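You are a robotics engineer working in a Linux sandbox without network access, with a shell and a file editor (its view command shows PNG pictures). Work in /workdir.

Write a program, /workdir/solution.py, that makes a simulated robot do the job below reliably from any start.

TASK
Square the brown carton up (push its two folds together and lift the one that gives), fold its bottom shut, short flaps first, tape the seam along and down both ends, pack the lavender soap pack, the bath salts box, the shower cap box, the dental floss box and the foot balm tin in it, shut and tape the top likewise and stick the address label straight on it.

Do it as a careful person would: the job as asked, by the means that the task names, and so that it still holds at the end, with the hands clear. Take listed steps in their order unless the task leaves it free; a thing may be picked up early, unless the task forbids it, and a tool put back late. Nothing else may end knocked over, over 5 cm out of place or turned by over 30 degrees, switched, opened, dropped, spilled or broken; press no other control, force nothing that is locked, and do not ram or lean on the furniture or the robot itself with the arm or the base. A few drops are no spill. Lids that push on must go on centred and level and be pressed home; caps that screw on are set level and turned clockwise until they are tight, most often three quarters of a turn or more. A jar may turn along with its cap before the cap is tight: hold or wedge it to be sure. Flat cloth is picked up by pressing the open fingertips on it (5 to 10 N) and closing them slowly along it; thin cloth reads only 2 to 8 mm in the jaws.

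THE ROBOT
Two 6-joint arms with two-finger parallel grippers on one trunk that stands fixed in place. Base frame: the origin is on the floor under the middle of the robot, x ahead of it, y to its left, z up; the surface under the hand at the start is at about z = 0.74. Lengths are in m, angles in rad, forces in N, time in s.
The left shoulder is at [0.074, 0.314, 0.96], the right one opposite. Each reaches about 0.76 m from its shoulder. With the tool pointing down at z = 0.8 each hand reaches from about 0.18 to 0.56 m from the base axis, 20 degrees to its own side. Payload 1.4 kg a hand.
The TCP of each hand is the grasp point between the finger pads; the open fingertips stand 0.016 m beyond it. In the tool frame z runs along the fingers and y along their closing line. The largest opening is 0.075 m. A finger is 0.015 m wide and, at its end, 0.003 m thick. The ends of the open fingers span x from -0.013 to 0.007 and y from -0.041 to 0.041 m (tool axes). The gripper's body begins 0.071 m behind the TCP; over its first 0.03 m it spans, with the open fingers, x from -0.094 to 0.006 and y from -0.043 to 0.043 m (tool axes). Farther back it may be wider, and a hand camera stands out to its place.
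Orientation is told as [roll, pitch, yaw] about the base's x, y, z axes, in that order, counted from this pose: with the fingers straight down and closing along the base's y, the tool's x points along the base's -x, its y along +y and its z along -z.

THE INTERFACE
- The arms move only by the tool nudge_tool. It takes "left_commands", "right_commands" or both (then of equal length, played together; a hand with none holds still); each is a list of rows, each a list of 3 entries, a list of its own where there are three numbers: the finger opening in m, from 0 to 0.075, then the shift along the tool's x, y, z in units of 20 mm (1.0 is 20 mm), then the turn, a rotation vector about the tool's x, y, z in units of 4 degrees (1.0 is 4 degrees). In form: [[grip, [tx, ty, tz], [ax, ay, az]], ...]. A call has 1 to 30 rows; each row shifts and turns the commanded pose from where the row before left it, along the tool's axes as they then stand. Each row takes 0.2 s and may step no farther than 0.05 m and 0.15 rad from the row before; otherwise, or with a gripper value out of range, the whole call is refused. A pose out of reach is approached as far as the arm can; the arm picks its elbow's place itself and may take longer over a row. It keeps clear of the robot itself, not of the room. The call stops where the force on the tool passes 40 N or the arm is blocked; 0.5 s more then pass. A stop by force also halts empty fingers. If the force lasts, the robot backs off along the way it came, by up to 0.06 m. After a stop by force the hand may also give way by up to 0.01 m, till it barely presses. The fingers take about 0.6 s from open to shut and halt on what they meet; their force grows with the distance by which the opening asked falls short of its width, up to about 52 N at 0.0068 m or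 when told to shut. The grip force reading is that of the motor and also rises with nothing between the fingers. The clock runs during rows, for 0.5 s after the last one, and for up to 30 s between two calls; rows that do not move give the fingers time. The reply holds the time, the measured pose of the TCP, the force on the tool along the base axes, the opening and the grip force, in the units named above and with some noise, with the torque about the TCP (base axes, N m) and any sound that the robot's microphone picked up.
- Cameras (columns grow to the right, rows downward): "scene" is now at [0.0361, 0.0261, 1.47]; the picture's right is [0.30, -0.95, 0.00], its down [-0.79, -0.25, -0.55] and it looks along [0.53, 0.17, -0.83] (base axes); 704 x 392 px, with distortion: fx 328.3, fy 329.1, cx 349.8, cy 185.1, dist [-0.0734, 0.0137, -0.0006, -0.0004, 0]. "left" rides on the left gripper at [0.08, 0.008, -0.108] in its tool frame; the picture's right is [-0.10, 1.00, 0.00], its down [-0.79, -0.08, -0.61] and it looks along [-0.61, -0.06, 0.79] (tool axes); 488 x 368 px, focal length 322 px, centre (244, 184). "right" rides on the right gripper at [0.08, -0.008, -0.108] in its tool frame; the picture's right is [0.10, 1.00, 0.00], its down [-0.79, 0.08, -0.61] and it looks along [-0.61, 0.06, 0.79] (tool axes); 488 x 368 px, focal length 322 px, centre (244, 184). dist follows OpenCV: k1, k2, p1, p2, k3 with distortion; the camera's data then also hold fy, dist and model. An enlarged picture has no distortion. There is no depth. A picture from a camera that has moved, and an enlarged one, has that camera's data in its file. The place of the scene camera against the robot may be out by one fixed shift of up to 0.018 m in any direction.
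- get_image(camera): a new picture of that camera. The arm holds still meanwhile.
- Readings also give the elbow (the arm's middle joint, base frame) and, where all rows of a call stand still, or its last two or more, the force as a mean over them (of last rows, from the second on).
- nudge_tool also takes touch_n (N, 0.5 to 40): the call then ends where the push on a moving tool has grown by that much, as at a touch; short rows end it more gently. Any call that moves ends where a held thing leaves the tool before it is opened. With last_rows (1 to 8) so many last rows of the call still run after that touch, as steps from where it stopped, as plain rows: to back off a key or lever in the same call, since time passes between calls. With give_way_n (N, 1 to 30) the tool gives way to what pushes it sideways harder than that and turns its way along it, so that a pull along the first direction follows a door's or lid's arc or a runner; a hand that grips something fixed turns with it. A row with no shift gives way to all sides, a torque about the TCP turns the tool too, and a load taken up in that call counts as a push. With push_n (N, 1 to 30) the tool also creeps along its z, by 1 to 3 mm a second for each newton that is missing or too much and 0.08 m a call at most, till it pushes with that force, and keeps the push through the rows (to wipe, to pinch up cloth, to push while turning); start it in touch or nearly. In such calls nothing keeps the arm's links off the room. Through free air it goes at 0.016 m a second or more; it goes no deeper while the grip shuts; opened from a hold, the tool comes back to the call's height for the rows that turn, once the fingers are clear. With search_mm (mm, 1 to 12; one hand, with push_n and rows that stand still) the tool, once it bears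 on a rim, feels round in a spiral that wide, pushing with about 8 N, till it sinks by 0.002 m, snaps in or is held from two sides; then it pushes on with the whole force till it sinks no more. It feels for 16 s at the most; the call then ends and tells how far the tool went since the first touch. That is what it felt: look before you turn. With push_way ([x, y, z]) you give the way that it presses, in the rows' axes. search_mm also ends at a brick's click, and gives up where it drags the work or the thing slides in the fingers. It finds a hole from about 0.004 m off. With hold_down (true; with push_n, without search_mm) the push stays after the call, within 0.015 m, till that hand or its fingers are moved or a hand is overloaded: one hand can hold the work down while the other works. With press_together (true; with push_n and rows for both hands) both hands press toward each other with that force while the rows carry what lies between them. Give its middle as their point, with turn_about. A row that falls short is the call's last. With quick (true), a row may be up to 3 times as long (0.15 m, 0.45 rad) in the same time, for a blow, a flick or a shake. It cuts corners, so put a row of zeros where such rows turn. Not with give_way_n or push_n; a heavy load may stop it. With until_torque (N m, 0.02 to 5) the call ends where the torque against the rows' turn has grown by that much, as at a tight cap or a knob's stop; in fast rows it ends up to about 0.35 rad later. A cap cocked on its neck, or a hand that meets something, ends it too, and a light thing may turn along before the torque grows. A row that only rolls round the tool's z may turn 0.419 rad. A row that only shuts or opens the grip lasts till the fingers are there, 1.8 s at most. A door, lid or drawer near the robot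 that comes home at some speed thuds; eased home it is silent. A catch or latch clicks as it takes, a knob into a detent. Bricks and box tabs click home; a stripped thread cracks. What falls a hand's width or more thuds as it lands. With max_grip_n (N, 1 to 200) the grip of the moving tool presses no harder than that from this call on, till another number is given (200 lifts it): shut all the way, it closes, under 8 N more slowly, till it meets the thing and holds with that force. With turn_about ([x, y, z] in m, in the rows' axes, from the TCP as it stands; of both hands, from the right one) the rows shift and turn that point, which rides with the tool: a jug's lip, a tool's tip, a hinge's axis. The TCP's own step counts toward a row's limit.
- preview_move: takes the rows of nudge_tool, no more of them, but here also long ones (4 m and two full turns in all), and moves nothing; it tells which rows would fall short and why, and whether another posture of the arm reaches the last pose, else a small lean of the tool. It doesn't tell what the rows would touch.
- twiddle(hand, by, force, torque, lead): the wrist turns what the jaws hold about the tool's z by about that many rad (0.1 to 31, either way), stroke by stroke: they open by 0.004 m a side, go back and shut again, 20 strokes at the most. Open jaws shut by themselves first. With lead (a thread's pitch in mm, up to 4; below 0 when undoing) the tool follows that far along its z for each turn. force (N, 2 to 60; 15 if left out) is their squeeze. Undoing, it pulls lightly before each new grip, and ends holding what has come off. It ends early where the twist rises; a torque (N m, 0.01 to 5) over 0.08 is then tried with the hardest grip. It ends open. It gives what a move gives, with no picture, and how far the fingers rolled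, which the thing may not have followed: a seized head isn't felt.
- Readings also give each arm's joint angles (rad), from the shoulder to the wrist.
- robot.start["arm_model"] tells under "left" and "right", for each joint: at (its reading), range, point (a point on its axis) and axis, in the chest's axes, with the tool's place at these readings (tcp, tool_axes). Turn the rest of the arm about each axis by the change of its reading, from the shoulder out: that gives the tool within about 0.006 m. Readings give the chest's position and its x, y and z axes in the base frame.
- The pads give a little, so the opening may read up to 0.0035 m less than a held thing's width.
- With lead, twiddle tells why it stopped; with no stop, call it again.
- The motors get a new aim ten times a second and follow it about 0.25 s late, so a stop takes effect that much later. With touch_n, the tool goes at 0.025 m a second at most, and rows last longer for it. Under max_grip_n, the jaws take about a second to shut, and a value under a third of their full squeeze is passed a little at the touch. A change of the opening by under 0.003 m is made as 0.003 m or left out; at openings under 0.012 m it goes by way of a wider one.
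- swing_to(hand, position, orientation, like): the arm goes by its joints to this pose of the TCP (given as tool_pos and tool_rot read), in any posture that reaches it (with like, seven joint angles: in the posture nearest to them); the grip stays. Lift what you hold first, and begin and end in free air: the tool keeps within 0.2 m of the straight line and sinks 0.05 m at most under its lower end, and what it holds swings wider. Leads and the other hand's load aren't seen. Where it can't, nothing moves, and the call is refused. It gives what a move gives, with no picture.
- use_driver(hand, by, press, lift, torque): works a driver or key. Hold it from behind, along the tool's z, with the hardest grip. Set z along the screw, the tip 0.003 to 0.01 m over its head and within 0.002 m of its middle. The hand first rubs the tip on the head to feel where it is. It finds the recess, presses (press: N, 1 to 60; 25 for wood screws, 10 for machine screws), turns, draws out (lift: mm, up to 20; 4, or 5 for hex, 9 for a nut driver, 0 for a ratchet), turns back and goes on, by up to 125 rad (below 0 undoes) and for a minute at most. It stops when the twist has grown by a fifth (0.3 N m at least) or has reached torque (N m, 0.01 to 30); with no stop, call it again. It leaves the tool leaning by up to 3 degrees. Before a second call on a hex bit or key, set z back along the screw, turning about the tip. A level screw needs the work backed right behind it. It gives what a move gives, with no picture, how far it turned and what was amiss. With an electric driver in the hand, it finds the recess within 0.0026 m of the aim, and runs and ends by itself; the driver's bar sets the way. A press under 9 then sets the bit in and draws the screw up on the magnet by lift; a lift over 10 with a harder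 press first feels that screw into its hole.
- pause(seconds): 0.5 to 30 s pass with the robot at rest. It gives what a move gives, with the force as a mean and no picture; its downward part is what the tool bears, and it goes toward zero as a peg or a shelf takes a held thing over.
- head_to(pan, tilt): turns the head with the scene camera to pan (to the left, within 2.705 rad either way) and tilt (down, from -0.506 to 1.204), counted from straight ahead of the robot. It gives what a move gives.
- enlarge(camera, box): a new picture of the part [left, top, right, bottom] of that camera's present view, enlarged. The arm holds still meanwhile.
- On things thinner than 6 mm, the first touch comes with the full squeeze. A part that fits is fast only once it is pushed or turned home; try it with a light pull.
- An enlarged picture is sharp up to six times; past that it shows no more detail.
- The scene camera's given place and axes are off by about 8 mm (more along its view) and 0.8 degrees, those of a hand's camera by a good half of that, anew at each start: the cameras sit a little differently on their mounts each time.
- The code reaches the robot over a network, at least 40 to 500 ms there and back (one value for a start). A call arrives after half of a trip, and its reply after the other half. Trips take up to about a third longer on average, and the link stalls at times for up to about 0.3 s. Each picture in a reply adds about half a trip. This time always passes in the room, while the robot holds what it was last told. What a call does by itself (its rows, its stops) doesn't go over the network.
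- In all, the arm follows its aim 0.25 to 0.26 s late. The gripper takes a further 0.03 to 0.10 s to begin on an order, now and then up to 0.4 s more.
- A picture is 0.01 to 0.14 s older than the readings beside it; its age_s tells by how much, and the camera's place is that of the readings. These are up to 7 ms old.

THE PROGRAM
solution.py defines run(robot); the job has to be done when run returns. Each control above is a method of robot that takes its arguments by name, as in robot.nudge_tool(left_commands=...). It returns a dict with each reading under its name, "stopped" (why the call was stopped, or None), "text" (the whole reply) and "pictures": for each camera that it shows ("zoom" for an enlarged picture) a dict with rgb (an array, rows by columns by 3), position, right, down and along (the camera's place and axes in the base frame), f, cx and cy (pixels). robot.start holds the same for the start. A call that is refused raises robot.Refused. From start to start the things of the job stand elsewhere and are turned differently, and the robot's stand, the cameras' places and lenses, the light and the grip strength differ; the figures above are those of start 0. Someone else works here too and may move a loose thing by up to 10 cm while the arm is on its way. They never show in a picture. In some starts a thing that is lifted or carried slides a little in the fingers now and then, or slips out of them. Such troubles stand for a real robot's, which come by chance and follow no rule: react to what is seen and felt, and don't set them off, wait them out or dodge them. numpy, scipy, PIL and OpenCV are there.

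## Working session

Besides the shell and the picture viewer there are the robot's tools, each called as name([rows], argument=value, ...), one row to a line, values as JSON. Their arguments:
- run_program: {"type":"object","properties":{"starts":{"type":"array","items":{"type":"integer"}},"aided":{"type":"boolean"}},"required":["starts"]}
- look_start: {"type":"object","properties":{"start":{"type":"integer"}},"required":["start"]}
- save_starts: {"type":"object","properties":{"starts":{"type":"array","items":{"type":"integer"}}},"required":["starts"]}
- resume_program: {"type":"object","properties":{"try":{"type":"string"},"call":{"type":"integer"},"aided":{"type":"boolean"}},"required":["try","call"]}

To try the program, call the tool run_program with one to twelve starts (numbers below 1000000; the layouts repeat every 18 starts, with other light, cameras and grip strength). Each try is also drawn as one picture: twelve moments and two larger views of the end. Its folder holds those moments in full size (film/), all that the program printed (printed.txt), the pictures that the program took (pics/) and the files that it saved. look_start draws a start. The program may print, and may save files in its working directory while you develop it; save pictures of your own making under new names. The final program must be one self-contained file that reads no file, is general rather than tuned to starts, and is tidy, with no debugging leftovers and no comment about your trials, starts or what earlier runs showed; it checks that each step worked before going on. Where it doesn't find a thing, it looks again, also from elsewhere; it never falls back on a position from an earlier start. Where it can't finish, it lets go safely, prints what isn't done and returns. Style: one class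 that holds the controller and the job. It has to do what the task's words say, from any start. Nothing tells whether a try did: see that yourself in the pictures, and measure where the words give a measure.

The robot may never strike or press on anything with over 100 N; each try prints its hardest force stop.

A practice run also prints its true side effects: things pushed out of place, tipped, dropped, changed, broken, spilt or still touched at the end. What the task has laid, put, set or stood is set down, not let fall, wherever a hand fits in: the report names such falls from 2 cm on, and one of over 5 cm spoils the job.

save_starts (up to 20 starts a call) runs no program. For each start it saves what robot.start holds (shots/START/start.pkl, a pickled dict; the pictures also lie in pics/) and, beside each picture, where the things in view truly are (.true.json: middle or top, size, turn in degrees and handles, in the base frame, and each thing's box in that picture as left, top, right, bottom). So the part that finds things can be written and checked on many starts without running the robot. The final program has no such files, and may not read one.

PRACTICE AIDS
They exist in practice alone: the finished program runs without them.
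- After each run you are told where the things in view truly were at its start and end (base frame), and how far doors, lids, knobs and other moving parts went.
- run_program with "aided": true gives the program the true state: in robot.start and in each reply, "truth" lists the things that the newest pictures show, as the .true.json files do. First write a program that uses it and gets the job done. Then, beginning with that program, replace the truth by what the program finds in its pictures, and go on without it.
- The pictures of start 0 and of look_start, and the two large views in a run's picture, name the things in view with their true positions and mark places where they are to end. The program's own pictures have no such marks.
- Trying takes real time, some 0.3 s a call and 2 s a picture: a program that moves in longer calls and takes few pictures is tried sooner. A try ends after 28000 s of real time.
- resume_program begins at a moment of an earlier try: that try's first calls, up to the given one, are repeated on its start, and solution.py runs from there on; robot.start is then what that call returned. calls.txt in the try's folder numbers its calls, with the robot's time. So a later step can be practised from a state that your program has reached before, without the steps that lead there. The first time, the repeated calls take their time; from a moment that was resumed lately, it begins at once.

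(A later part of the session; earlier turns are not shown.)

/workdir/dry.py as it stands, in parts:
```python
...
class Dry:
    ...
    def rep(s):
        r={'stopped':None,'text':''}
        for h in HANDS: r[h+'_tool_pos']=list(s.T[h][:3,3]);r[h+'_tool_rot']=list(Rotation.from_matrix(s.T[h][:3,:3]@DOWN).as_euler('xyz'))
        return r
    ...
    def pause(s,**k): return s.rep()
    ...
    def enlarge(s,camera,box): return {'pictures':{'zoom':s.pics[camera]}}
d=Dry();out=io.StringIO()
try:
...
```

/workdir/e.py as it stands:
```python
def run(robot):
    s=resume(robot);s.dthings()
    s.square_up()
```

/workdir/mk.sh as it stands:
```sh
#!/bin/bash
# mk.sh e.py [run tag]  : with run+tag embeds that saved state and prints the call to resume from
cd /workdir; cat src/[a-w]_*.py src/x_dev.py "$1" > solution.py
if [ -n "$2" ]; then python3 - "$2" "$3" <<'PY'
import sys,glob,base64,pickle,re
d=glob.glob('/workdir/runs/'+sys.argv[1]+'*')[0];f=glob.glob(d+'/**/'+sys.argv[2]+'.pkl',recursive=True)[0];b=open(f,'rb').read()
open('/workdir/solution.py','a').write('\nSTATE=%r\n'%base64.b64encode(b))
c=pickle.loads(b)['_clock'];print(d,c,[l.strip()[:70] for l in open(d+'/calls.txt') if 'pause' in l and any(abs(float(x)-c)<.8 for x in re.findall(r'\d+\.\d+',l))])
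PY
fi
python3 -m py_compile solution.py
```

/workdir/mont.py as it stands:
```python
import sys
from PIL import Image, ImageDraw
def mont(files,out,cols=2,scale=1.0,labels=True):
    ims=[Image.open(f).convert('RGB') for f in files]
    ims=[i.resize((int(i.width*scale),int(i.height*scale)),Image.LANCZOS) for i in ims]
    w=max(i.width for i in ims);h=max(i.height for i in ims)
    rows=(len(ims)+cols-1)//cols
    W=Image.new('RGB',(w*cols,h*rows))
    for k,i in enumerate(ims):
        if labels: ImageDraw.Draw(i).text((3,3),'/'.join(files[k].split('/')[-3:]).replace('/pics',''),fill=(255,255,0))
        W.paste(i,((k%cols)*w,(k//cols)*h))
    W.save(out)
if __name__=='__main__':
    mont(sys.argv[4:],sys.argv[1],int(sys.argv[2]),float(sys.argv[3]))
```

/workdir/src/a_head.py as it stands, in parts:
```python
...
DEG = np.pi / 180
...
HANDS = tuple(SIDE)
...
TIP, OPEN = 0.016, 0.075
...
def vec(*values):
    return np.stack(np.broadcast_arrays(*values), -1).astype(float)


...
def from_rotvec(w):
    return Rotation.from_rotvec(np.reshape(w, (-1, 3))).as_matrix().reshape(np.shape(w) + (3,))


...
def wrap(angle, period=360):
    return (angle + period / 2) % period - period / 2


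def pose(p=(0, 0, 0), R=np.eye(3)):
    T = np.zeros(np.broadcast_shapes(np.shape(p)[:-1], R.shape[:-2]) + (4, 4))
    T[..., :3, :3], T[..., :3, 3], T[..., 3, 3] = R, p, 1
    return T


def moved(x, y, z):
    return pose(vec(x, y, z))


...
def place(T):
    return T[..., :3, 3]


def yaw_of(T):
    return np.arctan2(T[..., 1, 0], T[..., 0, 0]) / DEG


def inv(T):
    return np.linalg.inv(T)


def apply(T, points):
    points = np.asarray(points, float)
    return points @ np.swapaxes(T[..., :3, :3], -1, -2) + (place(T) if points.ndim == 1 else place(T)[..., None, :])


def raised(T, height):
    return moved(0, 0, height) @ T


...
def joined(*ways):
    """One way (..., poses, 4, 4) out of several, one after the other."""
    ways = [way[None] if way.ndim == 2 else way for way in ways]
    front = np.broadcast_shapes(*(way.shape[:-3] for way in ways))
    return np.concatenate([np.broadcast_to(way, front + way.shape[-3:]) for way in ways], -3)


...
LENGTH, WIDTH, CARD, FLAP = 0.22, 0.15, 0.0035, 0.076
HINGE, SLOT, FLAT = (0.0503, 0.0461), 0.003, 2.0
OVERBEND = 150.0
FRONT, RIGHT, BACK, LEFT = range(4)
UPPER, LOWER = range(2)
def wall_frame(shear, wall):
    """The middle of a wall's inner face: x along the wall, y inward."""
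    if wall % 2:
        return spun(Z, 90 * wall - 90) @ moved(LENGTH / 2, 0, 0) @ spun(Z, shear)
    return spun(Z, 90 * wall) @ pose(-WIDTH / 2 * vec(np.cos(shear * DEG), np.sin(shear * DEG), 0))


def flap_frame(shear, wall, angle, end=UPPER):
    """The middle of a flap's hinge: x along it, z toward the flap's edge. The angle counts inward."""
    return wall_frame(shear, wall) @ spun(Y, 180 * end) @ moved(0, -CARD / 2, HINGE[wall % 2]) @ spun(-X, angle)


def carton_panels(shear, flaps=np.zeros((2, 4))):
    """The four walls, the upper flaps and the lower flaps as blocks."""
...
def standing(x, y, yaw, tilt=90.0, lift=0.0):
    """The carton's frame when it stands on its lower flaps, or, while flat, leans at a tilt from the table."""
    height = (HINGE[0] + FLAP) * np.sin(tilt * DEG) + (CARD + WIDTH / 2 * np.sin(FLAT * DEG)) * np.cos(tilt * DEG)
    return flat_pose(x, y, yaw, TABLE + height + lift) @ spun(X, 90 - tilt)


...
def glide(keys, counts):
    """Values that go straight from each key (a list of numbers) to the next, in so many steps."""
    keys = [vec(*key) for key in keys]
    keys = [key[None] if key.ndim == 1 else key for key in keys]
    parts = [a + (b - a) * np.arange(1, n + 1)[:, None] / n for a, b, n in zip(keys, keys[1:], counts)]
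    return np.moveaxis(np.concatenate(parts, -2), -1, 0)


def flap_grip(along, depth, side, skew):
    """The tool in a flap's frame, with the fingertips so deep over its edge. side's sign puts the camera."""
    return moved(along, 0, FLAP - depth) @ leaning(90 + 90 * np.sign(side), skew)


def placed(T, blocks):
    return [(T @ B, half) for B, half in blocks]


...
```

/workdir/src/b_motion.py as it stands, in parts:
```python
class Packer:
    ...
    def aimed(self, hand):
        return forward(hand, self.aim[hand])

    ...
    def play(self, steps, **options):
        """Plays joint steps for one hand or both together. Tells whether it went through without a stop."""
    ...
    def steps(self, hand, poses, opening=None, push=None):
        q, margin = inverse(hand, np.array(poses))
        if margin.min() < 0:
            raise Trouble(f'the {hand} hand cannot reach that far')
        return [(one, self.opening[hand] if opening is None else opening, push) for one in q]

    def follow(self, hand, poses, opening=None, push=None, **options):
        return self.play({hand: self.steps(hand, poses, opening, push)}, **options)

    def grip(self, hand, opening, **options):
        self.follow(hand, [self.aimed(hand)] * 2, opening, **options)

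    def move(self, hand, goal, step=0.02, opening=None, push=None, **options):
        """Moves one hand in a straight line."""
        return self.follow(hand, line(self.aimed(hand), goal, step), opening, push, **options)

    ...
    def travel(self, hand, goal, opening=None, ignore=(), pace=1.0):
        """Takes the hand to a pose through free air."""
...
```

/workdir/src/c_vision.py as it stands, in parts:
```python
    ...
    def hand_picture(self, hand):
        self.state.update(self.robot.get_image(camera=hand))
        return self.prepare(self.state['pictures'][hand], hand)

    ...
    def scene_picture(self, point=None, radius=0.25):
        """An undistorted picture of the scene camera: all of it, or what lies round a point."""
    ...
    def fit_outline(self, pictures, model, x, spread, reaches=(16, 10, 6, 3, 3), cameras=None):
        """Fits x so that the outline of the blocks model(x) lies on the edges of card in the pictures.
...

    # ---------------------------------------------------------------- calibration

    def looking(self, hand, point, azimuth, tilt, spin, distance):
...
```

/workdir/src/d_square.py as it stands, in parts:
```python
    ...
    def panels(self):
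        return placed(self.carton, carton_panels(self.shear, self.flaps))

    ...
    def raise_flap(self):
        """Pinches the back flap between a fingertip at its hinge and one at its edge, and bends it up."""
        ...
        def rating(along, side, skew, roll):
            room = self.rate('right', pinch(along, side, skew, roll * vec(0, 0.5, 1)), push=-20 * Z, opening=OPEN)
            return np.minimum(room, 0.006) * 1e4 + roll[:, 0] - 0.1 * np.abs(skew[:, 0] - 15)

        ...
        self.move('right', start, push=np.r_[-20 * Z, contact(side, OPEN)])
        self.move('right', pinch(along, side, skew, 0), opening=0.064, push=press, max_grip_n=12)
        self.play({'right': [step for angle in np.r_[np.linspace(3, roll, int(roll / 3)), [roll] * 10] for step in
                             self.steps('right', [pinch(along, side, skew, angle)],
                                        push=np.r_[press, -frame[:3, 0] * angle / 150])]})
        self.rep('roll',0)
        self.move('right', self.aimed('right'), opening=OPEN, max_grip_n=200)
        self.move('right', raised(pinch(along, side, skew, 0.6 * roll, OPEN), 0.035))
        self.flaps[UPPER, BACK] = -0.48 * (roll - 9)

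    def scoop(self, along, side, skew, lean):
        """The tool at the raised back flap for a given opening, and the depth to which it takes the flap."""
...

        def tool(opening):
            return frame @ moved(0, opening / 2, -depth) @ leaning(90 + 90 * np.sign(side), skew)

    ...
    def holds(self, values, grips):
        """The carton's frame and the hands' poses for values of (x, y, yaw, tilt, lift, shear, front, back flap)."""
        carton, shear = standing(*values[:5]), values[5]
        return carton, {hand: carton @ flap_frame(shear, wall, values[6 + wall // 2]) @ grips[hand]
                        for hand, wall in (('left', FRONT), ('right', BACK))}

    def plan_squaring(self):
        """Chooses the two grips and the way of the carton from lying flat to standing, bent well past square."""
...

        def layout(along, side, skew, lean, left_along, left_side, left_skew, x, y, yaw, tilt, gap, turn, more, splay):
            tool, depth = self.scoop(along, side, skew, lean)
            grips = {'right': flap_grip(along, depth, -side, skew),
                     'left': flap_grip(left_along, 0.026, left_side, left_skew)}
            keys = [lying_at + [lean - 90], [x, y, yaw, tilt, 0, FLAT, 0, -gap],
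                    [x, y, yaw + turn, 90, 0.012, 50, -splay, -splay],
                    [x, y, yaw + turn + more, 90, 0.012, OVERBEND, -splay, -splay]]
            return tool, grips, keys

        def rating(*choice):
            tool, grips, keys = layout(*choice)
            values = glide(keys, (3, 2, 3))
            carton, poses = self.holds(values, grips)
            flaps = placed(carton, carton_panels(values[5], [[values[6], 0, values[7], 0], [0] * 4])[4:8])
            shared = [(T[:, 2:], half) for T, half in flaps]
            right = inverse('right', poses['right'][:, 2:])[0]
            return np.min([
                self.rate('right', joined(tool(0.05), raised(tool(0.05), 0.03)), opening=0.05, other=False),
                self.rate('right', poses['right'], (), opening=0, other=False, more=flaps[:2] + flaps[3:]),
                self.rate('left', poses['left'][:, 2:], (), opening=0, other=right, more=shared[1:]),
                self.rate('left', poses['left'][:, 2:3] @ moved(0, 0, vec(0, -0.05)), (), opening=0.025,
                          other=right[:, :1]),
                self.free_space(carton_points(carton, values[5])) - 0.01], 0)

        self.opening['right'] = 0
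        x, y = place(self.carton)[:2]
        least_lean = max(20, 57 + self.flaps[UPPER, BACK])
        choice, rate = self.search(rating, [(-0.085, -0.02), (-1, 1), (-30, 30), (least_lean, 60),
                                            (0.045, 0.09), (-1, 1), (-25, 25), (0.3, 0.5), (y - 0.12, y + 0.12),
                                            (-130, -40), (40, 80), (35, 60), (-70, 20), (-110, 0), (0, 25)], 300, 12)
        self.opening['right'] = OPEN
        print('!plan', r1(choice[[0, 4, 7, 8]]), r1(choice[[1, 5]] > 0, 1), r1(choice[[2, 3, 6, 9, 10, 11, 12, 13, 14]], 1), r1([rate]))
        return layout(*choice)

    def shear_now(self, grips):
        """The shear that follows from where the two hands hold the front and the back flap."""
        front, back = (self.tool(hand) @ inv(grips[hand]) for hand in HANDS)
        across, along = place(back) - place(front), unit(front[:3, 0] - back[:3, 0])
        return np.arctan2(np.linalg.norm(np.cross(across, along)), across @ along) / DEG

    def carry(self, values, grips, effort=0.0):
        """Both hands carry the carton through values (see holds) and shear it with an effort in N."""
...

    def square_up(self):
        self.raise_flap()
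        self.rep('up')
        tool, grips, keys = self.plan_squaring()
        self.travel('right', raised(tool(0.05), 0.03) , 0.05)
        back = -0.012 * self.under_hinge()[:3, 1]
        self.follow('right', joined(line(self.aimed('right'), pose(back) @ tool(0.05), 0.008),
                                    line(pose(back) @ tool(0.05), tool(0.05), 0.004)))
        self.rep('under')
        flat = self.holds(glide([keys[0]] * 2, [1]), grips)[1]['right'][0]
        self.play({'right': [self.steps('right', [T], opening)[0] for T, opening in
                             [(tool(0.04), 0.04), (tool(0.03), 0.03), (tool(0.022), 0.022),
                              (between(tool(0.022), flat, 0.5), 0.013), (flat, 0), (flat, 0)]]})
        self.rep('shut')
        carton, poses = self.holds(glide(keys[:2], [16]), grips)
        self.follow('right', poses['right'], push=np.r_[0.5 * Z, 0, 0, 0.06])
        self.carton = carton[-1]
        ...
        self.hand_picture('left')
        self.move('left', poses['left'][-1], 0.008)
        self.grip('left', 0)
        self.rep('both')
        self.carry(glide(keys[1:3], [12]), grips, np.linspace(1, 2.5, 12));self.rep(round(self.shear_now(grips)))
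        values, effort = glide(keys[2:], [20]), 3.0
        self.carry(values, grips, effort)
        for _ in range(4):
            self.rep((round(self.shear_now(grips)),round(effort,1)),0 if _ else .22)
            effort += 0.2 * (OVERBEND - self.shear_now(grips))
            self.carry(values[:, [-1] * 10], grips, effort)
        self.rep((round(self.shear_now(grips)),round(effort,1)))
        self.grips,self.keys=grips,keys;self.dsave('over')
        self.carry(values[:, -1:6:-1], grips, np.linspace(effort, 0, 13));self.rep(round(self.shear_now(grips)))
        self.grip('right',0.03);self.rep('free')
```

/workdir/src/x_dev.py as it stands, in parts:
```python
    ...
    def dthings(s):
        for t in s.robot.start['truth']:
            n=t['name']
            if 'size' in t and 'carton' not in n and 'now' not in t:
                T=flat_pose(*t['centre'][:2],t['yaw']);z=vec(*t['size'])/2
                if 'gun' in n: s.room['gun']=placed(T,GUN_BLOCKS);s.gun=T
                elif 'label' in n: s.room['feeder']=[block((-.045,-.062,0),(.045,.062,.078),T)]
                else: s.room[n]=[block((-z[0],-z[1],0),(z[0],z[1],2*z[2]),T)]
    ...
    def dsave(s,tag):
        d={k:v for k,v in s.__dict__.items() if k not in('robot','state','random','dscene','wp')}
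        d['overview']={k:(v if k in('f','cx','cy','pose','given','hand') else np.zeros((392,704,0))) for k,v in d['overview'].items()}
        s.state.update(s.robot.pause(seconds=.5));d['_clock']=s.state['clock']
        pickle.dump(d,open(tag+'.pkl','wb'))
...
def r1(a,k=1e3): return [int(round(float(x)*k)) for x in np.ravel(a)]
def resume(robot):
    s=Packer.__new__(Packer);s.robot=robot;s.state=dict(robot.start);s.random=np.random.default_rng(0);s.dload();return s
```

resume_program(try="029_start7", call=32, aided=true)

```text
start 7: the program ran to its end; ended at 130 s after 35 calls; force stops 0; side effects: none; picture: runs/048_start7/film.png
truly, at the start (base frame, m): brown carton middle [0.426, 0.039, 0.742], turned -92.0 degrees; lavender soap pack middle [0.353, 0.226, 0.754], turned 92.0 degrees; brown carton inside top [0.381, 0.041, 0.818], turned -92.0 degrees; bath salts box middle [0.33, 0.336, 0.759], turned 92.0 degrees; shower cap box middle [0.433, 0.288, 0.751], turned -112.0 degrees; dental floss box middle [0.385, 0.445, 0.75], turned 28.0 degrees; foot balm tin middle [0.248, 0.269, 0.752], turned 164.0 degrees; address label middle [0.635, -0.202, 0.815], turned -69.0 degrees; blue tape gun middle [0.433, -0.408, 0.769], turned -7.0 degrees; brown carton left bottom flap middle [0.342, 0.078, 0.748], turned to 0.0 degrees (shut 90.0, open 0.0); brown carton right bottom flap middle [0.333, -0.142, 0.744], turned to -0.0 degrees (shut 90.0, open 0.0); brown carton left wall middle [0.427, 0.074, 0.748], turned to 2.0 degrees (shut 90.0, open 0.0); brown carton front bottom flap middle [0.337, 0.043, 0.742], turned to 0.0 degrees (shut 90.0, open 0.0); brown carton right wall middle [0.418, -0.146, 0.744], turned to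 2.0 degrees (shut 90.0, open 0.0); brown carton back bottom flap middle [0.331, -0.107, 0.751], turned to 0.0 degrees (shut 90.0, open 0.0); brown carton back wall middle [0.419, -0.111, 0.751], turned to 178.0 degrees (shut 90.0, open 0.0)
truly, at the end (base frame, m): brown carton middle [0.407, 0.05, 0.742], turned -81.0 degrees; lavender soap pack middle [0.353, 0.226, 0.754], turned 92.0 degrees; brown carton inside top [0.363, 0.043, 0.818], turned -81.0 degrees; bath salts box middle [0.33, 0.336, 0.759], turned 92.0 degrees; shower cap box middle [0.433, 0.288, 0.751], turned -112.0 degrees; dental floss box middle [0.385, 0.445, 0.75], turned 28.0 degrees; foot balm tin middle [0.248, 0.269, 0.752], turned 164.0 degrees; address label middle [0.635, -0.202, 0.815], turned -69.0 degrees; brown carton back bottom flap middle [0.344, -0.112, 0.76], turned to -14.6 degrees (shut 90.0, open 0.0); brown carton back wall middle [0.43, -0.099, 0.751], turned to 178.0 degrees (shut 90.0, open 0.0); brown carton left bottom flap middle [0.318, 0.071, 0.749], turned to -0.5 degrees (shut 90.0, open 0.0); brown carton right bottom flap middle [0.352, -0.146, 0.745], turned to 1.0 degrees (shut 90.0, open 0.0); brown carton left wall middle [0.402, 0.084, 0.748], turned to 2.0 degrees (shut 90.0, open 0.0); brown carton front bottom flap middle [0.319, 0.036, 0.742], turned to 0.9 degrees (shut 90.0, open 0.0); brown carton back top flap middle [0.518, -0.085, 0.751], turned to 0.0 degrees (shut 90.0, open 0.0); brown carton left top flap middle [0.485, 0.097, 0.748], turned to 0.0 degrees (shut 90.0, open 0.0)
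truly, parts that move: brown carton left bottom flap turns from 90 (shut) to 0 (open) degrees: 0 at the start, -0.5 to 0 on the way, -0.5 at the end; brown carton right bottom flap turns from 90 (shut) to 0 (open) degrees: -0 at the start, -0 to 1 on the way, 1 at the end; brown carton left wall turns from 90 (shut) to 0 (open) degrees: 2 at the start, 2 to 2 on the way, 2 at the end; brown carton front bottom flap turns from 90 (shut) to 0 (open) degrees: 0 at the start, 0 to 0.9 on the way, 0.9 at the end; brown carton right wall turns from 90 (shut) to 0 (open) degrees: 2 at the start, 2 to 2 on the way, 2 at the end; brown carton back bottom flap turns from 90 (shut) to 0 (open) degrees: 0 at the start, -54.7 to 0.3 on the way, -14.6 at the end; brown carton back wall turns from 90 (shut) to 0 (open) degrees: 178 at the start, 178 to 178 on the way, 178 at the end; brown carton back top flap turns from 90 (shut) to 0 (open) degrees: 0 at the start, 0 to 0 on the way, 0 at the end
!pinch [-10] [1, 30, 55, 114]
roll l[-446,257,191]F[0,1,0]w75.0 r[66,32,78]F[0,14,0]w71.1 BBF=-54.7 C[429,36,746]y-95t2 RW=2 
up l[-446,257,191]F[0,1,0]w75.0 r[62,60,86]F[0,0,0]w75.0 BBF=-26.1 C[429,36,742]y-95t0 RW=2 
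!plan [-28, 76, 421, -16] [1, 1] [8, 38, 23, -130, 50, 49, -37, -35, 20] [24]
under l[-446,257,191]F[0,1,0]w75.0 r[103,26,82]F[0,2,0]w49.9 BBF=-3.9 C[402,50,746]y-79t2 FBF=0.9 RBF=0.9 RW=2 
shut l[-446,257,191]F[0,1,0]w75.0 r[103,40,78]F[0,-1,-1]w0.0 BBF=-14.6 C[407,50,742]y-81t0 FBF=0.9 LBF=-0.5 RBF=1 RW=2 
tilt l[-221,-215,390]F[0,1,1]w75.0 r[104,40,81]F[0,0,0]w0.0 BBF=-14.6 C[407,50,742]y-81t0 FBF=0.9 LBF=-0.5 LW=2 RBF=1 RW=2 
both l[-1,-8,99]F[0,0,-3]w0.0 r[104,41,81]F[0,0,0]w0.0 BBF=-14.6 FBF=0.9 LBF=-0.5 LW=2 RBF=1 RW=2 
68 l[41,-89,88]F[0,0,-1]w0.0 r[60,83,93]F[0,0,-1]w0.0 BBF=-14.6 C[407,50,742]y-81t0 FBF=0.9 LBF=-0.5 LW=2 RBF=1 RW=2 
(167, 3.0) l[153,-44,97]F[0,0,0]w0.0 r[-52,34,107]F[0,0,1]w0.0 BBF=-14.6 C[407,50,742]y-81t0 FBF=0.9 LBF=-0.5 LW=2 RW=2 
(154, np.float64(-0.4)) l[145,-54,97]F[1,0,0]w0.0 r[-40,49,98]F[0,-1,1]w0.0 BBF=-14.6 C[407,50,742]y-81t0 FBF=0.9 LBF=-0.5 LW=2 RW=2 
(148, np.float64(-1.1)) l[140,-58,97]F[1,1,0]w0.0 r[-35,54,96]F[0,0,1]w0.0 BBF=-14.6 C[407,50,742]y-81t0 FBF=0.9 LBF=-0.5 LW=2 RW=2 
(149, np.float64(-0.7)) l[139,-58,97]F[0,0,0]w0.0 r[-36,53,96]F[0,0,1]w0.0 BBF=-14.6 C[407,50,742]y-81t0 FBF=0.9 LBF=-0.5 LW=2 RW=2 
(149, np.float64(-0.5)) l[140,-57,97]F[0,0,0]w0.0 r[-36,53,96]F[0,0,0]w0.0 BBF=-14.6 C[407,50,742]y-81t0 FBF=0.9 LBF=-0.5 LW=2 RW=2 
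90 l[75,-93,98]F[0,0,0]w0.0 r[28,93,93]F[0,0,0]w0.0 BBF=-14.6 C[407,50,742]y-81t0 FBF=0.9 LBF=-0.5 LW=2 RBF=1 RW=2 
free l[75,-92,98]F[0,0,0]w0.0 r[30,92,93]F[0,0,0]w30.0 BBF=-14.6 C[407,50,742]y-81t0 FBF=0.9 LBF=-0.5 LW=2 RBF=1 RW=2
```

```bash
cd /workdir && ls runs/048_start7/pics/*.png | head -20; python3 mont.py v/a.png 2 1 $(ls runs/048_start7/pics/*zoom*.png | sort -V | head -2)
```

```text
runs/048_start7/pics/053_zoom.png
runs/048_start7/pics/057_zoom.png
runs/048_start7/pics/059_zoom.png
runs/048_start7/pics/062_zoom.png
runs/048_start7/pics/065_left.png
runs/048_start7/pics/069_zoom.png
runs/048_start7/pics/071_zoom.png
runs/048_start7/pics/074_zoom.png
runs/048_start7/pics/080_zoom.png
runs/048_start7/pics/084_zoom.png
runs/048_start7/pics/086_zoom.png
```

View /workdir/v/a.png

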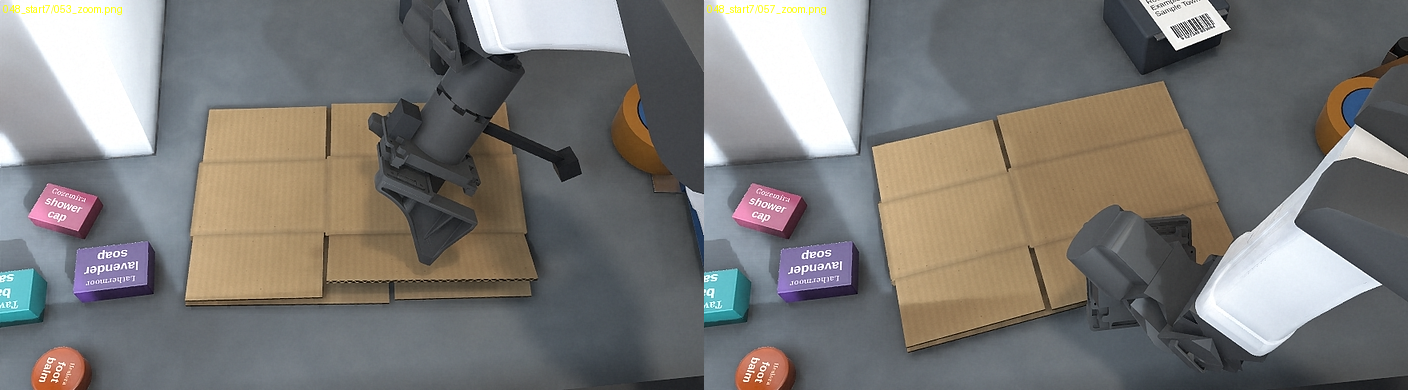

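```bash
cd /workdir && python3 - <<'EOF'
p='src/c_vision.py';s=open(p).read()
s=s.replace('''    # ---------------------------------------------------------------- calibration
''','''    def survey(self, pictures, shift=(0.01, 0.01, 0), turn=(0, 0, 4), shear=0, flaps=0, reaches=(20, 12, 6, 3, 3)):
        """Corrects the carton's place, turn (base axes), shear and flaps, each known to within the given spread."""
        spread = np.r_[shift, turn, shear, (np.zeros((2, 4)) + flaps).ravel()]
        free, known = spread > 0, np.r_[np.zeros(6), self.shear, self.flaps.ravel()]

        def state(x):
            full = known.copy()
            full[free] = x
            frame = pose(place(self.carton) + full[:3], from_rotvec(full[3:6] * DEG) @ self.carton[:3, :3])
            return frame, full[6], full[7:].reshape(2, 4)

        def model(x):
            frame, *shape = state(x)
            return placed(frame, carton_panels(*shape))

        x, shares = self.fit_outline(pictures, model, known[free], spread[free], reaches)
        self.carton, self.shear, self.flaps = state(x)
        print('!survey', r1(place(self.carton)), r1([yaw_of(self.carton), self.shear], 1), r1(self.flaps, 1), r1(shares, 100),'front',r1(place(self.carton@wall_frame(self.shear,0)@moved(0,-CARD/2,0))))
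        return min(shares)

    # ---------------------------------------------------------------- calibration
''')
open(p,'w').write(s)
p='src/d_square.py';s=open(p).read()
a=s.index("        self.travel('right', raised(tool(0.05), 0.03) , 0.05)");b=s.index("        self.rep('under')")
s=s[:a]+'''        self.travel('right', tool(0.05, 0.009, 0.045), 0.05)
        self.follow('right', tool(0.05, *glide([(0.009, 0.045), (0.009, 0), (0, 0)], (6, 3))))
'''+s[b:]
s=s.replace('''        def tool(opening):
            return frame @ moved(0, opening / 2, -depth)''','''        def tool(opening, short=0.0, above=0.0):
            return frame @ moved(0, opening / 2 - short, above - depth)''')
s=s.replace("joined(tool(0.05), raised(tool(0.05), 0.03))","tool(0.05, 0.009, vec(0, 0.045))")
s=s.replace("-0.48 * (roll - 9)\n","-0.55 * (roll - 9)\n        self.survey([self.scene_picture(place(self.carton), 0.24)])\n")
s=s.replace("        self.rep('up')\n","        self.rep('up',0)\n").replace("self.rep('under')","self.rep('under',0)").replace("round(effort,1)","round(float(effort),1)")
open(p,'w').write(s)
p='dry.py';s=open(p).read()
s=s.replace("d=Dry();","Packer.survey=lambda *a,**k:1.0\nd=Dry();");open(p,'w').write(s)
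EOF
./mk.sh e.py 029 cal && python3 dry.py 7
```

```text
/workdir/runs/029_start7 61.1 ['32 61.1 s pause']
dry ok 22 calls ['!pinch [-10] [1, 30, 55, 114]', '!plan [-57, 80, 383, -7] [1, 1] [10, 35, 18, -128, 61, 43, -66, -1, 19] [23]']
```

resume_program(try="029_start7", call=32, aided=true)

```text
start 7: the program ran to its end; ended at 129 s after 34 calls; force stops 0; side effects: pc carton back bottom is still touched; picture: runs/049_start7/film.png
truly, at the start (base frame, m): brown carton middle [0.426, 0.039, 0.742], turned -92.0 degrees; lavender soap pack middle [0.353, 0.226, 0.754], turned 92.0 degrees; brown carton inside top [0.381, 0.041, 0.818], turned -92.0 degrees; bath salts box middle [0.33, 0.336, 0.759], turned 92.0 degrees; shower cap box middle [0.433, 0.288, 0.751], turned -112.0 degrees; dental floss box middle [0.385, 0.445, 0.75], turned 28.0 degrees; foot balm tin middle [0.248, 0.269, 0.752], turned 164.0 degrees; address label middle [0.635, -0.202, 0.815], turned -69.0 degrees; blue tape gun middle [0.433, -0.408, 0.769], turned -7.0 degrees; brown carton left bottom flap middle [0.342, 0.078, 0.748], turned to 0.0 degrees (shut 90.0, open 0.0); brown carton right bottom flap middle [0.333, -0.142, 0.744], turned to -0.0 degrees (shut 90.0, open 0.0); brown carton left wall middle [0.427, 0.074, 0.748], turned to 2.0 degrees (shut 90.0, open 0.0); brown carton front bottom flap middle [0.337, 0.043, 0.742], turned to 0.0 degrees (shut 90.0, open 0.0); brown carton right wall middle [0.418, -0.146, 0.744], turned to 2.0 degrees (shut 90.0, open 0.0); brown carton back bottom flap middle [0.331, -0.107, 0.751], turned to 0.0 degrees (shut 90.0, open 0.0); brown carton back wall middle [0.419, -0.111, 0.751], turned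 to 178.0 degrees (shut 90.0, open 0.0)
truly, at the end (base frame, m): brown carton middle [0.538, -0.064, 0.865], turned 174.0 degrees; lavender soap pack middle [0.353, 0.226, 0.754], turned 92.0 degrees; bath salts box middle [0.33, 0.336, 0.759], turned 92.0 degrees; shower cap box middle [0.433, 0.288, 0.751], turned -112.0 degrees; dental floss box middle [0.385, 0.445, 0.75], turned 28.0 degrees; foot balm tin middle [0.248, 0.269, 0.752], turned 164.0 degrees; address label middle [0.635, -0.202, 0.815], turned -69.0 degrees; brown carton back bottom flap middle [0.387, -0.064, 0.955], turned to -22.5 degrees (shut 90.0, open 0.0); brown carton right bottom flap middle [0.355, -0.037, 0.95], turned to 0.4 degrees (shut 90.0, open 0.0); brown carton back wall middle [0.387, -0.062, 0.867], turned to 175.8 degrees (shut 90.0, open 0.0); brown carton right wall middle [0.353, -0.048, 0.866], turned to 4.2 degrees (shut 90.0, open 0.0); brown carton front bottom flap middle [0.539, -0.051, 0.953], turned to -1.4 degrees (shut 90.0, open 0.0); brown carton right top flap middle [0.352, -0.06, 0.782], turned to 0.5 degrees (shut 90.0, open 0.0); brown carton back top flap middle [0.386, -0.074, 0.779], turned to -0.5 degrees (shut 90.0, open 0.0); brown carton left bottom flap middle [0.573, -0.066, 0.951], turned to -0.3 degrees (shut 90.0, open 0.0); brown carton left wall middle [0.572, -0.077, 0.867], turned to 4.2 degrees (shut 90.0, open 0.0)
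truly, parts that move: brown carton left bottom flap turns from 90 (shut) to 0 (open) degrees: 0 at the start, -0.3 to 0 on the way, -0.3 at the end; brown carton right bottom flap turns from 90 (shut) to 0 (open) degrees: -0 at the start, -0 to 0.4 on the way, 0.4 at the end; brown carton left wall turns from 90 (shut) to 0 (open) degrees: 2 at the start, 2 to 4.2 on the way, 4.2 at the end; brown carton front bottom flap turns from 90 (shut) to 0 (open) degrees: 0 at the start, -2.1 to 0.7 on the way, -1.4 at the end; brown carton right wall turns from 90 (shut) to 0 (open) degrees: 2 at the start, 2 to 9.6 on the way, 4.2 at the end; brown carton back bottom flap turns from 90 (shut) to 0 (open) degrees: 0 at the start, -55 to 0.3 on the way, -22.5 at the end; brown carton back wall turns from 90 (shut) to 0 (open) degrees: 178 at the start, 170.4 to 178 on the way, 175.8 at the end; brown carton back top flap turns from 90 (shut) to 0 (open) degrees: 0 at the start, -0.5 to 0 on the way, -0.5 at the end
!pinch [-10] [1, 30, 55, 114]
roll l[-446,257,191]F[0,1,0]w75.0 r[66,32,77]F[0,14,0]w70.9 BBF=-55 C[430,36,746]y-95t2 RW=2 
!survey [417, -37, 746] [-95, 2] [0, 0, -25, 0, 0, 0, 0, 0] [103] front [424, 38, 742]
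up l[-440,257,211]F[0,1,0]w75.0 r[62,60,83]F[0,0,0]w75.0 BBF=-26.4 C[429,36,742]y-95t0 RW=2 
!plan [-24, 75, 397, 14] [1, 1] [10, 34, 25, -129, 60, 51, -42, -40, 19] [24]
under l[-440,257,211]F[0,1,0]w75.0 r[100,23,84]F[0,-1,0]w50.0 BBF=-26.4 C[429,36,742]y-95t0 RW=2 
shut l[-440,257,211]F[0,1,0]w75.0 r[98,46,71]F[0,2,0]w5.0 BBF=-46.8 C[443,37,747]y-95t2 RTF=0.5 RW=2 
tilt l[-219,-245,320]F[0,1,1]w75.0 r[97,47,77]F[0,2,0]w4.8 BBF=-44.2 C[462,66,851]y-130t59 RTF=0.5 RW=2 
both l[3,3,106]F[1,0,3]w0.0 r[96,51,70]F[0,3,-1]w3.0 BBF=-50.2 C[472,55,844]y-131t55 FBF=-2.1 RTF=0.5 RW=2.1 
66 l[40,-87,87]F[0,0,-1]w0.0 r[60,83,90]F[1,0,-1]w2.6 BBF=-26.7 BTF=-0.5 C[528,-38,877]y-171t80 FBF=-1.4 RTF=0.5 RW=2.1 
(165, 3.0) l[154,-40,96]F[0,0,-2]w0.0 r[-38,32,105]F[3,0,0]w2.6 BBF=-18.9 BTF=-0.5 C[590,-70,893]y152t96 FBF=-1.4 RTF=0.5 RW=7.5 
(153, -0.0) l[144,-53,96]F[1,0,1]w0.0 r[-32,43,100]F[2,-1,2]w2.6 BBF=-17.5 BTF=-0.5 C[577,-74,882]y152t95 FBF=-1.4 RTF=0.5 RW=8.8 
(149, -0.6) l[140,-56,97]F[1,1,0]w0.0 r[-31,47,98]F[2,-1,1]w2.7 BBF=-16.7 BTF=-0.5 C[574,-75,879]y152t94 FBF=-1.4 RTF=0.5 RW=9.6 
(149, -0.4) l[139,-55,97]F[0,0,0]w0.0 r[-31,47,98]F[2,-1,1]w2.7 BBF=-16.7 BTF=-0.5 C[574,-75,879]y152t94 FBF=-1.4 RTF=0.5 RW=9.6 
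(149, -0.1) l[140,-56,97]F[0,0,0]w0.0 r[-31,47,98]F[2,0,1]w2.7 BBF=-16.7 BTF=-0.5 C[574,-75,879]y152t94 FBF=-1.4 RTF=0.5 RW=9.6 
90 l[76,-92,97]F[0,0,-1]w0.0 r[26,95,89]F[0,0,-2]w2.6 BBF=-22.3 BTF=-0.5 C[538,-73,868]y173t86 FBF=-1.4 RTF=0.5 RW=4.3 
free l[76,-92,97]F[0,1,-1]w0.0 r[27,94,91]F[0,0,0]w29.6 BBF=-22.5 BTF=-0.5 C[538,-64,865]y174t82 FBF=-1.4 RTF=0.5 RW=4.2
```

```bash
cd /workdir && ls runs/049_start7/pics/*.png | xargs -n1 basename | tr '\n' ' '; python3 mont.py v/a.png 2 1 $(ls runs/049_start7/pics/*.png | grep -v /000_ | sort -V | sed -n '2,5p')
```

```text
053_zoom.png 058_zoom.png 061_zoom.png 064_left.png 068_zoom.png 070_zoom.png 073_zoom.png 079_zoom.png 083_zoom.png 085_zoom.png 
```

View /workdir/v/a.png

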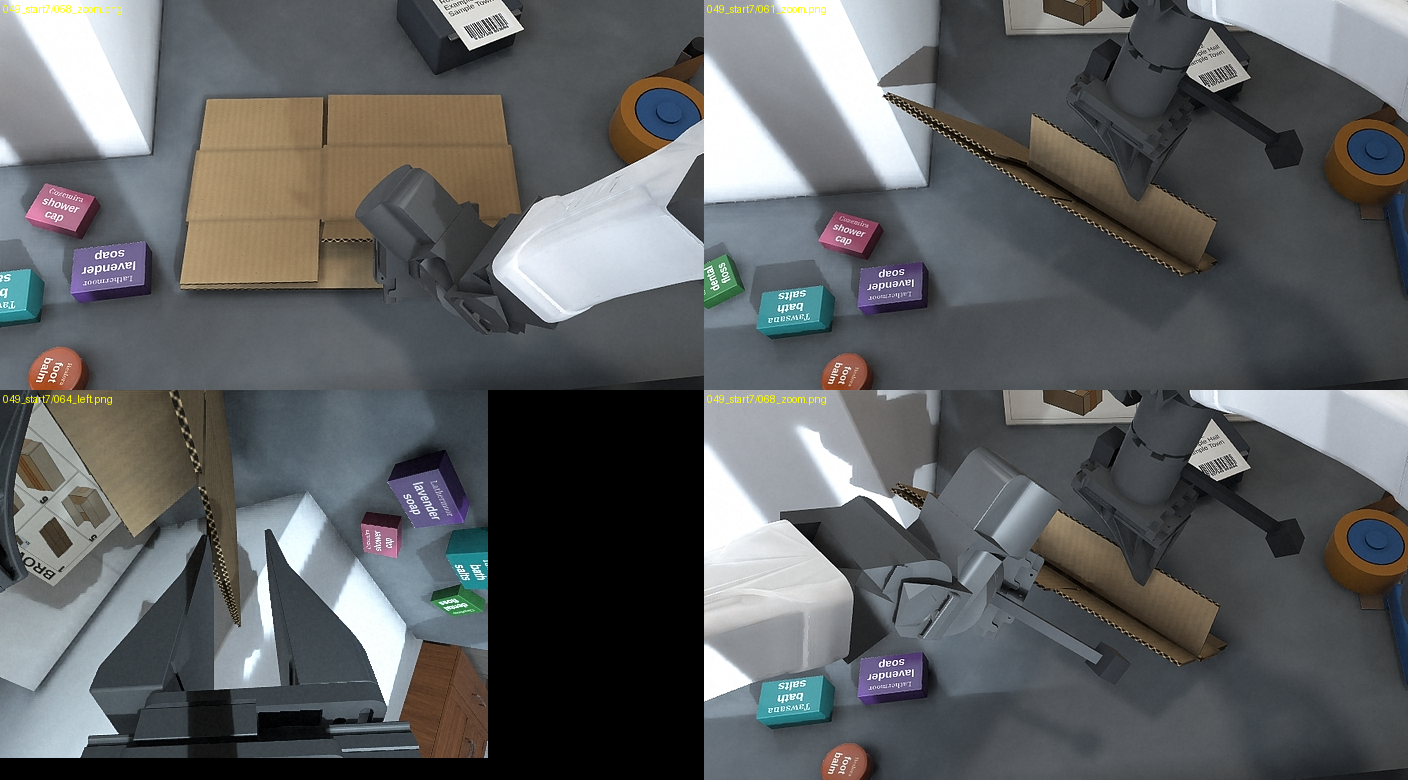

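```bash
cd /workdir && python3 - <<'EOF'
p='src/d_square.py';s=open(p).read()
a=s.index("    def square_up(self):")
s=s[:a]+'''    def grip_seen(self, hand, wall):
        """How a hand holds an upper flap, by the carton's surveyed pose."""
        T = inv(self.carton @ flap_frame(self.shear, wall, self.flaps[UPPER, wall])) @ self.tool(hand)
        side, (along, _, height) = np.sign(T[0, 0]), apply(T, Z * TIP)
        skew = np.arctan2(-side * T[0, 2], -T[2, 2]) / DEG
        print('!grip', hand, r1([along, _, FLAP - height]), r1([side, skew], 1))
        return flap_grip(along, FLAP - height, side, skew)

    def square_up(self):
        self.raise_flap()
        self.rep('up',0)
        tool, grips, keys = self.plan_squaring()
        self.travel('right', tool(0.05, 0.009, 0.045), 0.05)
        self.follow('right', tool(0.05, *glide([(0.009, 0.045), (0.009, 0), (0, 0)], (6, 3))))
        self.play({'right': [self.steps('right', [tool(max(opening, 0.018))], opening)[0]
                             for opening in (0.042, 0.034, 0.026, 0.018, 0.018, 0, 0)]})
        self.rep('shut',0)
        self.move('right', self.holds(glide([keys[0]] * 2, [1]), grips)[1]['right'][0], 0.008)
        self.rep('shut',0)
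        carton, poses = self.holds(glide(keys[:2], [16]), grips)
        self.follow('right', poses['right'], push=np.r_[0.5 * Z, 0, 0, 0.06])
        self.carton = carton[-1]
        self.flaps[UPPER, BACK] = keys[1][7]
        self.room['carton'] = self.panels()
        self.travel('left', poses['left'][-1] @ moved(0, 0, -0.065), 0.045)
        del self.room['carton']
        self.survey([self.scene_picture(place(self.carton), 0.24), self.hand_picture('left')], (0.01,) * 3, (4, 4, 3),
                    0, [[0, 0, 5, 0], [0] * 4], (30, 20, 12, 6, 3, 3))
        self.rep('tilt',0)
        grips['right'] = self.grip_seen('right', BACK)
        goal = self.carton @ flap_frame(FLAT, FRONT, 0) @ grips['left']
        self.follow('left', goal @ moved(0, 0, np.linspace(-0.045, 0, 7)))
        self.grip('left', 0)
        self.rep('both')
        self.carry(glide(keys[1:3], [12]), grips, np.linspace(1, 2.5, 12));self.rep(round(self.shear_now(grips)))
        values, effort = glide(keys[2:], [20]), 3.0
        self.carry(values, grips, effort)
        for _ in range(4):
            self.rep((round(self.shear_now(grips)),round(float(effort),1)),0 if _ else .22)
            effort += 0.15 * (OVERBEND - self.shear_now(grips))
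            self.carry(values[:, [-1] * 10], grips, effort)
        self.rep((round(self.shear_now(grips)),round(float(effort),1)))
        self.grips,self.keys=grips,keys;self.dsave('over')
        self.carry(values[:, -1:6:-1], grips, np.linspace(effort, 0, 13));self.rep(round(self.shear_now(grips)))
        self.grip('right',0.04);self.rep('free')
'''
s=s.replace("(), opening=0.025,","(), opening=0.045, more=[(T[:, :1], half) for T, half in shared[1:]],")
open(p,'w').write(s)
EOF
./mk.sh e.py 029 cal && python3 dry.py 7
```

```text
/workdir/runs/029_start7 61.1 ['32 61.1 s pause']
dry ok 23 calls ['!pinch [-10] [1, 30, 55, 114]', '!plan [-34, 77, 414, 9] [1, 1] [15, 35, 22, -128, 49, 53, -63, -1, 23] [24]', '!grip right [-34, 0, 30] [-1, 15]']
```

resume_program(try="029_start7", call=32, aided=true)

```text
start 7: the program ran to its end; ended at 130 s after 33 calls; force stops 0; side effects: pc carton back bottom is still touched; pc carton front bottom is still touched; picture: runs/050_start7/film.png
truly, at the start (base frame, m): brown carton middle [0.426, 0.039, 0.742], turned -92.0 degrees; lavender soap pack middle [0.353, 0.226, 0.754], turned 92.0 degrees; brown carton inside top [0.381, 0.041, 0.818], turned -92.0 degrees; bath salts box middle [0.33, 0.336, 0.759], turned 92.0 degrees; shower cap box middle [0.433, 0.288, 0.751], turned -112.0 degrees; dental floss box middle [0.385, 0.445, 0.75], turned 28.0 degrees; foot balm tin middle [0.248, 0.269, 0.752], turned 164.0 degrees; address label middle [0.635, -0.202, 0.815], turned -69.0 degrees; blue tape gun middle [0.433, -0.408, 0.769], turned -7.0 degrees; brown carton left bottom flap middle [0.342, 0.078, 0.748], turned to 0.0 degrees (shut 90.0, open 0.0); brown carton right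 bottom flap middle [0.333, -0.142, 0.744], turned to -0.0 degrees (shut 90.0, open 0.0); brown carton left wall middle [0.427, 0.074, 0.748], turned to 2.0 degrees (shut 90.0, open 0.0); brown carton front bottom flap middle [0.337, 0.043, 0.742], turned to 0.0 degrees (shut 90.0, open 0.0); brown carton right wall middle [0.418, -0.146, 0.744], turned to 2.0 degrees (shut 90.0, open 0.0); brown carton back bottom flap middle [0.331, -0.107, 0.751], turned to 0.0 degrees (shut 90.0, open 0.0); brown carton back wall middle [0.419, -0.111, 0.751], turned to 178.0 degrees (shut 90.0, open 0.0)
truly, at the end (base frame, m): brown carton middle [0.362, 0.114, 0.869], turned 171.0 degrees; lavender soap pack middle [0.353, 0.226, 0.754], turned 92.0 degrees; brown carton inside top [0.353, 0.048, 0.928], turned 171.0 degrees; bath salts box middle [0.33, 0.336, 0.759], turned 92.0 degrees; shower cap box middle [0.433, 0.288, 0.751], turned -112.0 degrees; dental floss box middle [0.385, 0.445, 0.75], turned 28.0 degrees; foot balm tin middle [0.248, 0.269, 0.752], turned 164.0 degrees; address label middle [0.635, -0.202, 0.815], turned -69.0 degrees; brown carton back bottom flap middle [0.347, -0.04, 0.984], turned to -31.2 degrees (shut 90.0, open 0.0); brown carton front bottom flap middle [0.368, 0.138, 0.954], turned to -11.5 degrees (shut 90.0, open 0.0); brown carton back wall middle [0.346, -0.036, 0.899], turned to 88.1 degrees (shut 90.0, open 0.0); brown carton right bottom flap middle [0.248, 0.072, 0.97], turned to 0.1 degrees (shut 90.0, open 0.0); brown carton right wall middle [0.243, 0.055, 0.886], turned to 91.9 degrees (shut 90.0, open 0.0); brown carton back top flap middle [0.341, -0.054, 0.812], turned to -1.4 degrees (shut 90.0, open 0.0); brown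 carton left bottom flap middle [0.469, 0.038, 0.964], turned to -0.0 degrees (shut 90.0, open 0.0); brown carton left wall middle [0.464, 0.022, 0.881], turned to 91.9 degrees (shut 90.0, open 0.0)
truly, parts that move: brown carton left bottom flap turns from 90 (shut) to 0 (open) degrees: 0 at the start, 0 to 0 on the way, -0 at the end; brown carton right bottom flap turns from 90 (shut) to 0 (open) degrees: -0 at the start, -0 to 0.1 on the way, 0.1 at the end; brown carton left wall turns from 90 (shut) to 0 (open) degrees: 2 at the start, 2 to 135 on the way, 91.9 at the end; brown carton front bottom flap turns from 90 (shut) to 0 (open) degrees: 0 at the start, -15.6 to 0 on the way, -11.5 at the end; brown carton right wall turns from 90 (shut) to 0 (open) degrees: 2 at the start, 2 to 135 on the way, 91.9 at the end; brown carton back bottom flap turns from 90 (shut) to 0 (open) degrees: 0 at the start, -55 to 0.3 on the way, -31.2 at the end; brown carton back wall turns from 90 (shut) to 0 (open) degrees: 178 at the start, 45 to 178 on the way, 88.1 at the end; brown carton back top flap turns from 90 (shut) to 0 (open) degrees: 0 at the start, -2.8 to 0 on the way, -1.4 at the end
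!pinch [-10] [1, 30, 55, 114]
roll l[-446,257,191]F[0,1,0]w75.0 r[66,32,77]F[0,14,0]w70.9 BBF=-55 C[428,37,746]y-94t2 RW=2 
!survey [417, -36, 746] [-94, 2] [0, 0, -25, 0, 0, 0, 0, 0] [99] front [423, 38, 742]
up l[-442,257,205]F[0,0,0]w75.0 r[63,59,83]F[0,1,0]w75.0 BBF=-26.5 C[428,37,742]y-94t0 RW=2 
!plan [-32, 77, 356, 41] [1, 1] [9, 32, 22, -130, 59, 58, -50, -23, 25] [23]
shut l[-442,257,205]F[0,0,0]w75.0 r[106,20,91]F[0,0,0]w16.9 BBF=-29.4 C[434,37,745]y-95t2 RW=2 stopped in row 5 (right hand): the held thing left the tool;
shut l[-442,257,205]F[0,0,0]w75.0 r[104,47,70]F[0,4,1]w2.7 BBF=-52.3 BTF=-0.5 C[431,42,751]y-93t4 RTF=0.9 RW=2 
!survey [363, 36, 855] [-131, 2] [0, 0, -51, 0, 0, 0, 0, 0] [95, 65] front [409, 95, 856]
tilt l[23,-22,163]F[0,0,1]w45.0 r[106,39,78]F[1,2,0]w2.7 BBF=-52.6 BTF=-2.8 C[415,94,855]y-131t61 RTF=1.4 RW=2.1 
!grip right [-31, -1, 32] [-1, 6]
both l[1,-7,98]F[-1,0,-2]w2.6 r[105,39,78]F[1,2,0]w2.7 BBF=-53 C[414,95,855]y-131t61 LW=2.6 RTF=1.4 RW=2.6 
54 l[32,-89,86]F[-4,1,-5]w2.6 r[77,71,97]F[3,-2,3]w2.6 BBF=-34.9 BTF=-1.4 C[404,104,867]y-180t82 FBF=-13.7 LW=51 RW=51 
(138, 3.0) l[142,-71,90]F[-1,-6,0]w2.9 r[-24,59,94]F[4,5,3]w2.7 BBF=-33.7 BTF=-1.4 C[320,115,869]y162t81 FBF=-12.5 LW=135 RW=135 
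(139, 4.8) l[144,-71,90]F[-3,-8,-1]w3.0 r[-25,57,94]F[5,7,3]w2.7 BBF=-33.5 BTF=-1.4 C[319,117,869]y162t82 FBF=-11.9 LW=135 RW=135 
(140, 6.4) l[145,-70,90]F[-3,-9,-1]w3.1 r[-25,57,95]F[6,8,2]w2.7 BBF=-33.5 BTF=-1.4 C[319,117,869]y162t82 FBF=-11.7 LW=135 RW=135 
(141, 8.0) l[146,-69,90]F[-4,-10,-2]w3.2 r[-26,55,95]F[6,10,2]w2.7 BBF=-34.2 BTF=-1.4 C[319,118,869]y163t81 FBF=-11 LW=135 RW=135 
(142, 9.3) l[146,-69,91]F[-5,-12,-2]w3.4 r[-28,53,96]F[7,11,2]w2.7 BBF=-35.5 BTF=-1.4 C[318,118,869]y163t80 FBF=-10 LW=135 RW=135 
95 l[85,-101,87]F[0,0,-4]w2.7 r[27,89,99]F[0,0,2]w2.6 BBF=-34 BTF=-1.4 C[362,118,868]y171t83 FBF=-15.6 LW=93.7 RW=93.7 
free l[84,-102,88]F[0,0,-4]w2.7 r[32,93,96]F[0,0,2]w39.7 BBF=-31.2 BTF=-1.4 C[362,114,869]y171t79 FBF=-11.5 LW=92 RW=92
```

```bash
cd /workdir && python3 - <<'EOF'
s=open('src/a_head.py').read().replace("OVERBEND = 150.0","OVERBEND = 135.0");open('src/a_head.py','w').write(s)
p='src/d_square.py';s=open(p).read()
a=s.index("        def layout(");b=s.index("        def rating(*choice)")
s=s[:a]+'''        def layout(along, side, skew, lean, left_along, left_side, left_skew, x, y, yaw, tilt, gap, turn, more, splay):
            tool, depth = self.scoop(along, side, skew, lean)
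            grips = {'right': flap_grip(along, depth, -side, skew),
                     'left': flap_grip(left_along, 0.026, left_side, left_skew)}
            last = yaw + turn + more
            keys = [lying_at + [lean - 90], [x, y, yaw, tilt, 0, FLAT, 0, -gap],
                    [x, y, yaw + turn, 90, 0.015, 50, -splay, -splay],
                    [*self.bench[:2], last, 90, 0.015, OVERBEND, -splay, -splay],
                    [*self.bench[:2], last + wrap(self.bench[2] - last, 180), 90, 0.01, 90, -splay, -splay]]
            return tool, grips, keys

'''+s[b:]
s=s.replace("glide(keys, (3, 2, 3))","glide(keys, (3, 2, 2, 2))").replace("(-130, -40), (40, 80), (35, 60), (-70, 20), (-110, 0), (0, 25)]","(-150, -40), (40, 80), (35, 60), (-70, 20), (-110, 0), (0, 20)]")
a=s.index("        self.rep('both')")
s=s[:a]+'''        self.rep('both',0)
        self.carry(glide(keys[1:3], [12]), grips, np.linspace(1, 2.5, 12))
        self.carry(glide(keys[2:4], [16]), grips, np.linspace(2.5, 4.5, 16))
        self.robot.pause(seconds=10)
        self.rep(round(self.shear_now(grips)))
        down = list(keys[4])
        down[4] = -0.004
        self.carry(glide(keys[3:] + [down], (14, 3)), grips, np.r_[np.linspace(4, 0, 8), [0] * 9])
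        self.rep(round(self.shear_now(grips)),0)
        self.play({hand: self.steps(hand, joined(*[self.aimed(hand)] * 3), 0.04) for hand in HANDS})
        self.play({hand: self.steps(hand, self.aimed(hand) @ moved(0, 0, np.linspace(-0.01, -0.05, 5))) for hand in HANDS})
        self.carton, self.shear = standing(*down[:3]), 90.0
        self.flaps[UPPER] = (-5, 0, -28, 0)
        self.survey([self.scene_picture(place(self.carton), 0.24)], (0.012, 0.012, 0), (0, 0, 6), 8,
                    [[6, 0, 8, 0], [0] * 4], (30, 20, 12, 6, 3, 3))
        self.rep('stands',0)
'''
s=s.replace("""        self.play({'right': [self.steps('right', [tool(max(opening, 0.018))], opening)[0]
                             for opening in (0.042, 0.034, 0.026, 0.018, 0.018, 0, 0)]})
        self.rep('shut',0)
""","""        self.play({'right': [self.steps('right', [tool(opening)], opening)[0] for opening in (0.042, 0.034, 0.026)]})
        self.move('right', tool(0.018), opening=0)
""")
open(p,'w').write(s)
EOF
cat > e.py <<'EOF'
def run(robot):
    s=resume(robot);s.dthings();s.bench=(.42,-.05,-55)
    s.square_up();s.dsave('stand')
EOF
./mk.sh e.py 029 cal && python3 dry.py 7
```

```text
/workdir/runs/029_start7 61.1 ['32 61.1 s pause']
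dry ok 21 calls ['!pinch [-10] [1, 30, 55, 114]', '!plan [-78, 75, 383, -33] [1, 1] [1, 33, 25, -137, 44, 56, -59, -29, 13] [24]', '!grip right [-77, 1, 24] [-1, 2]']
```

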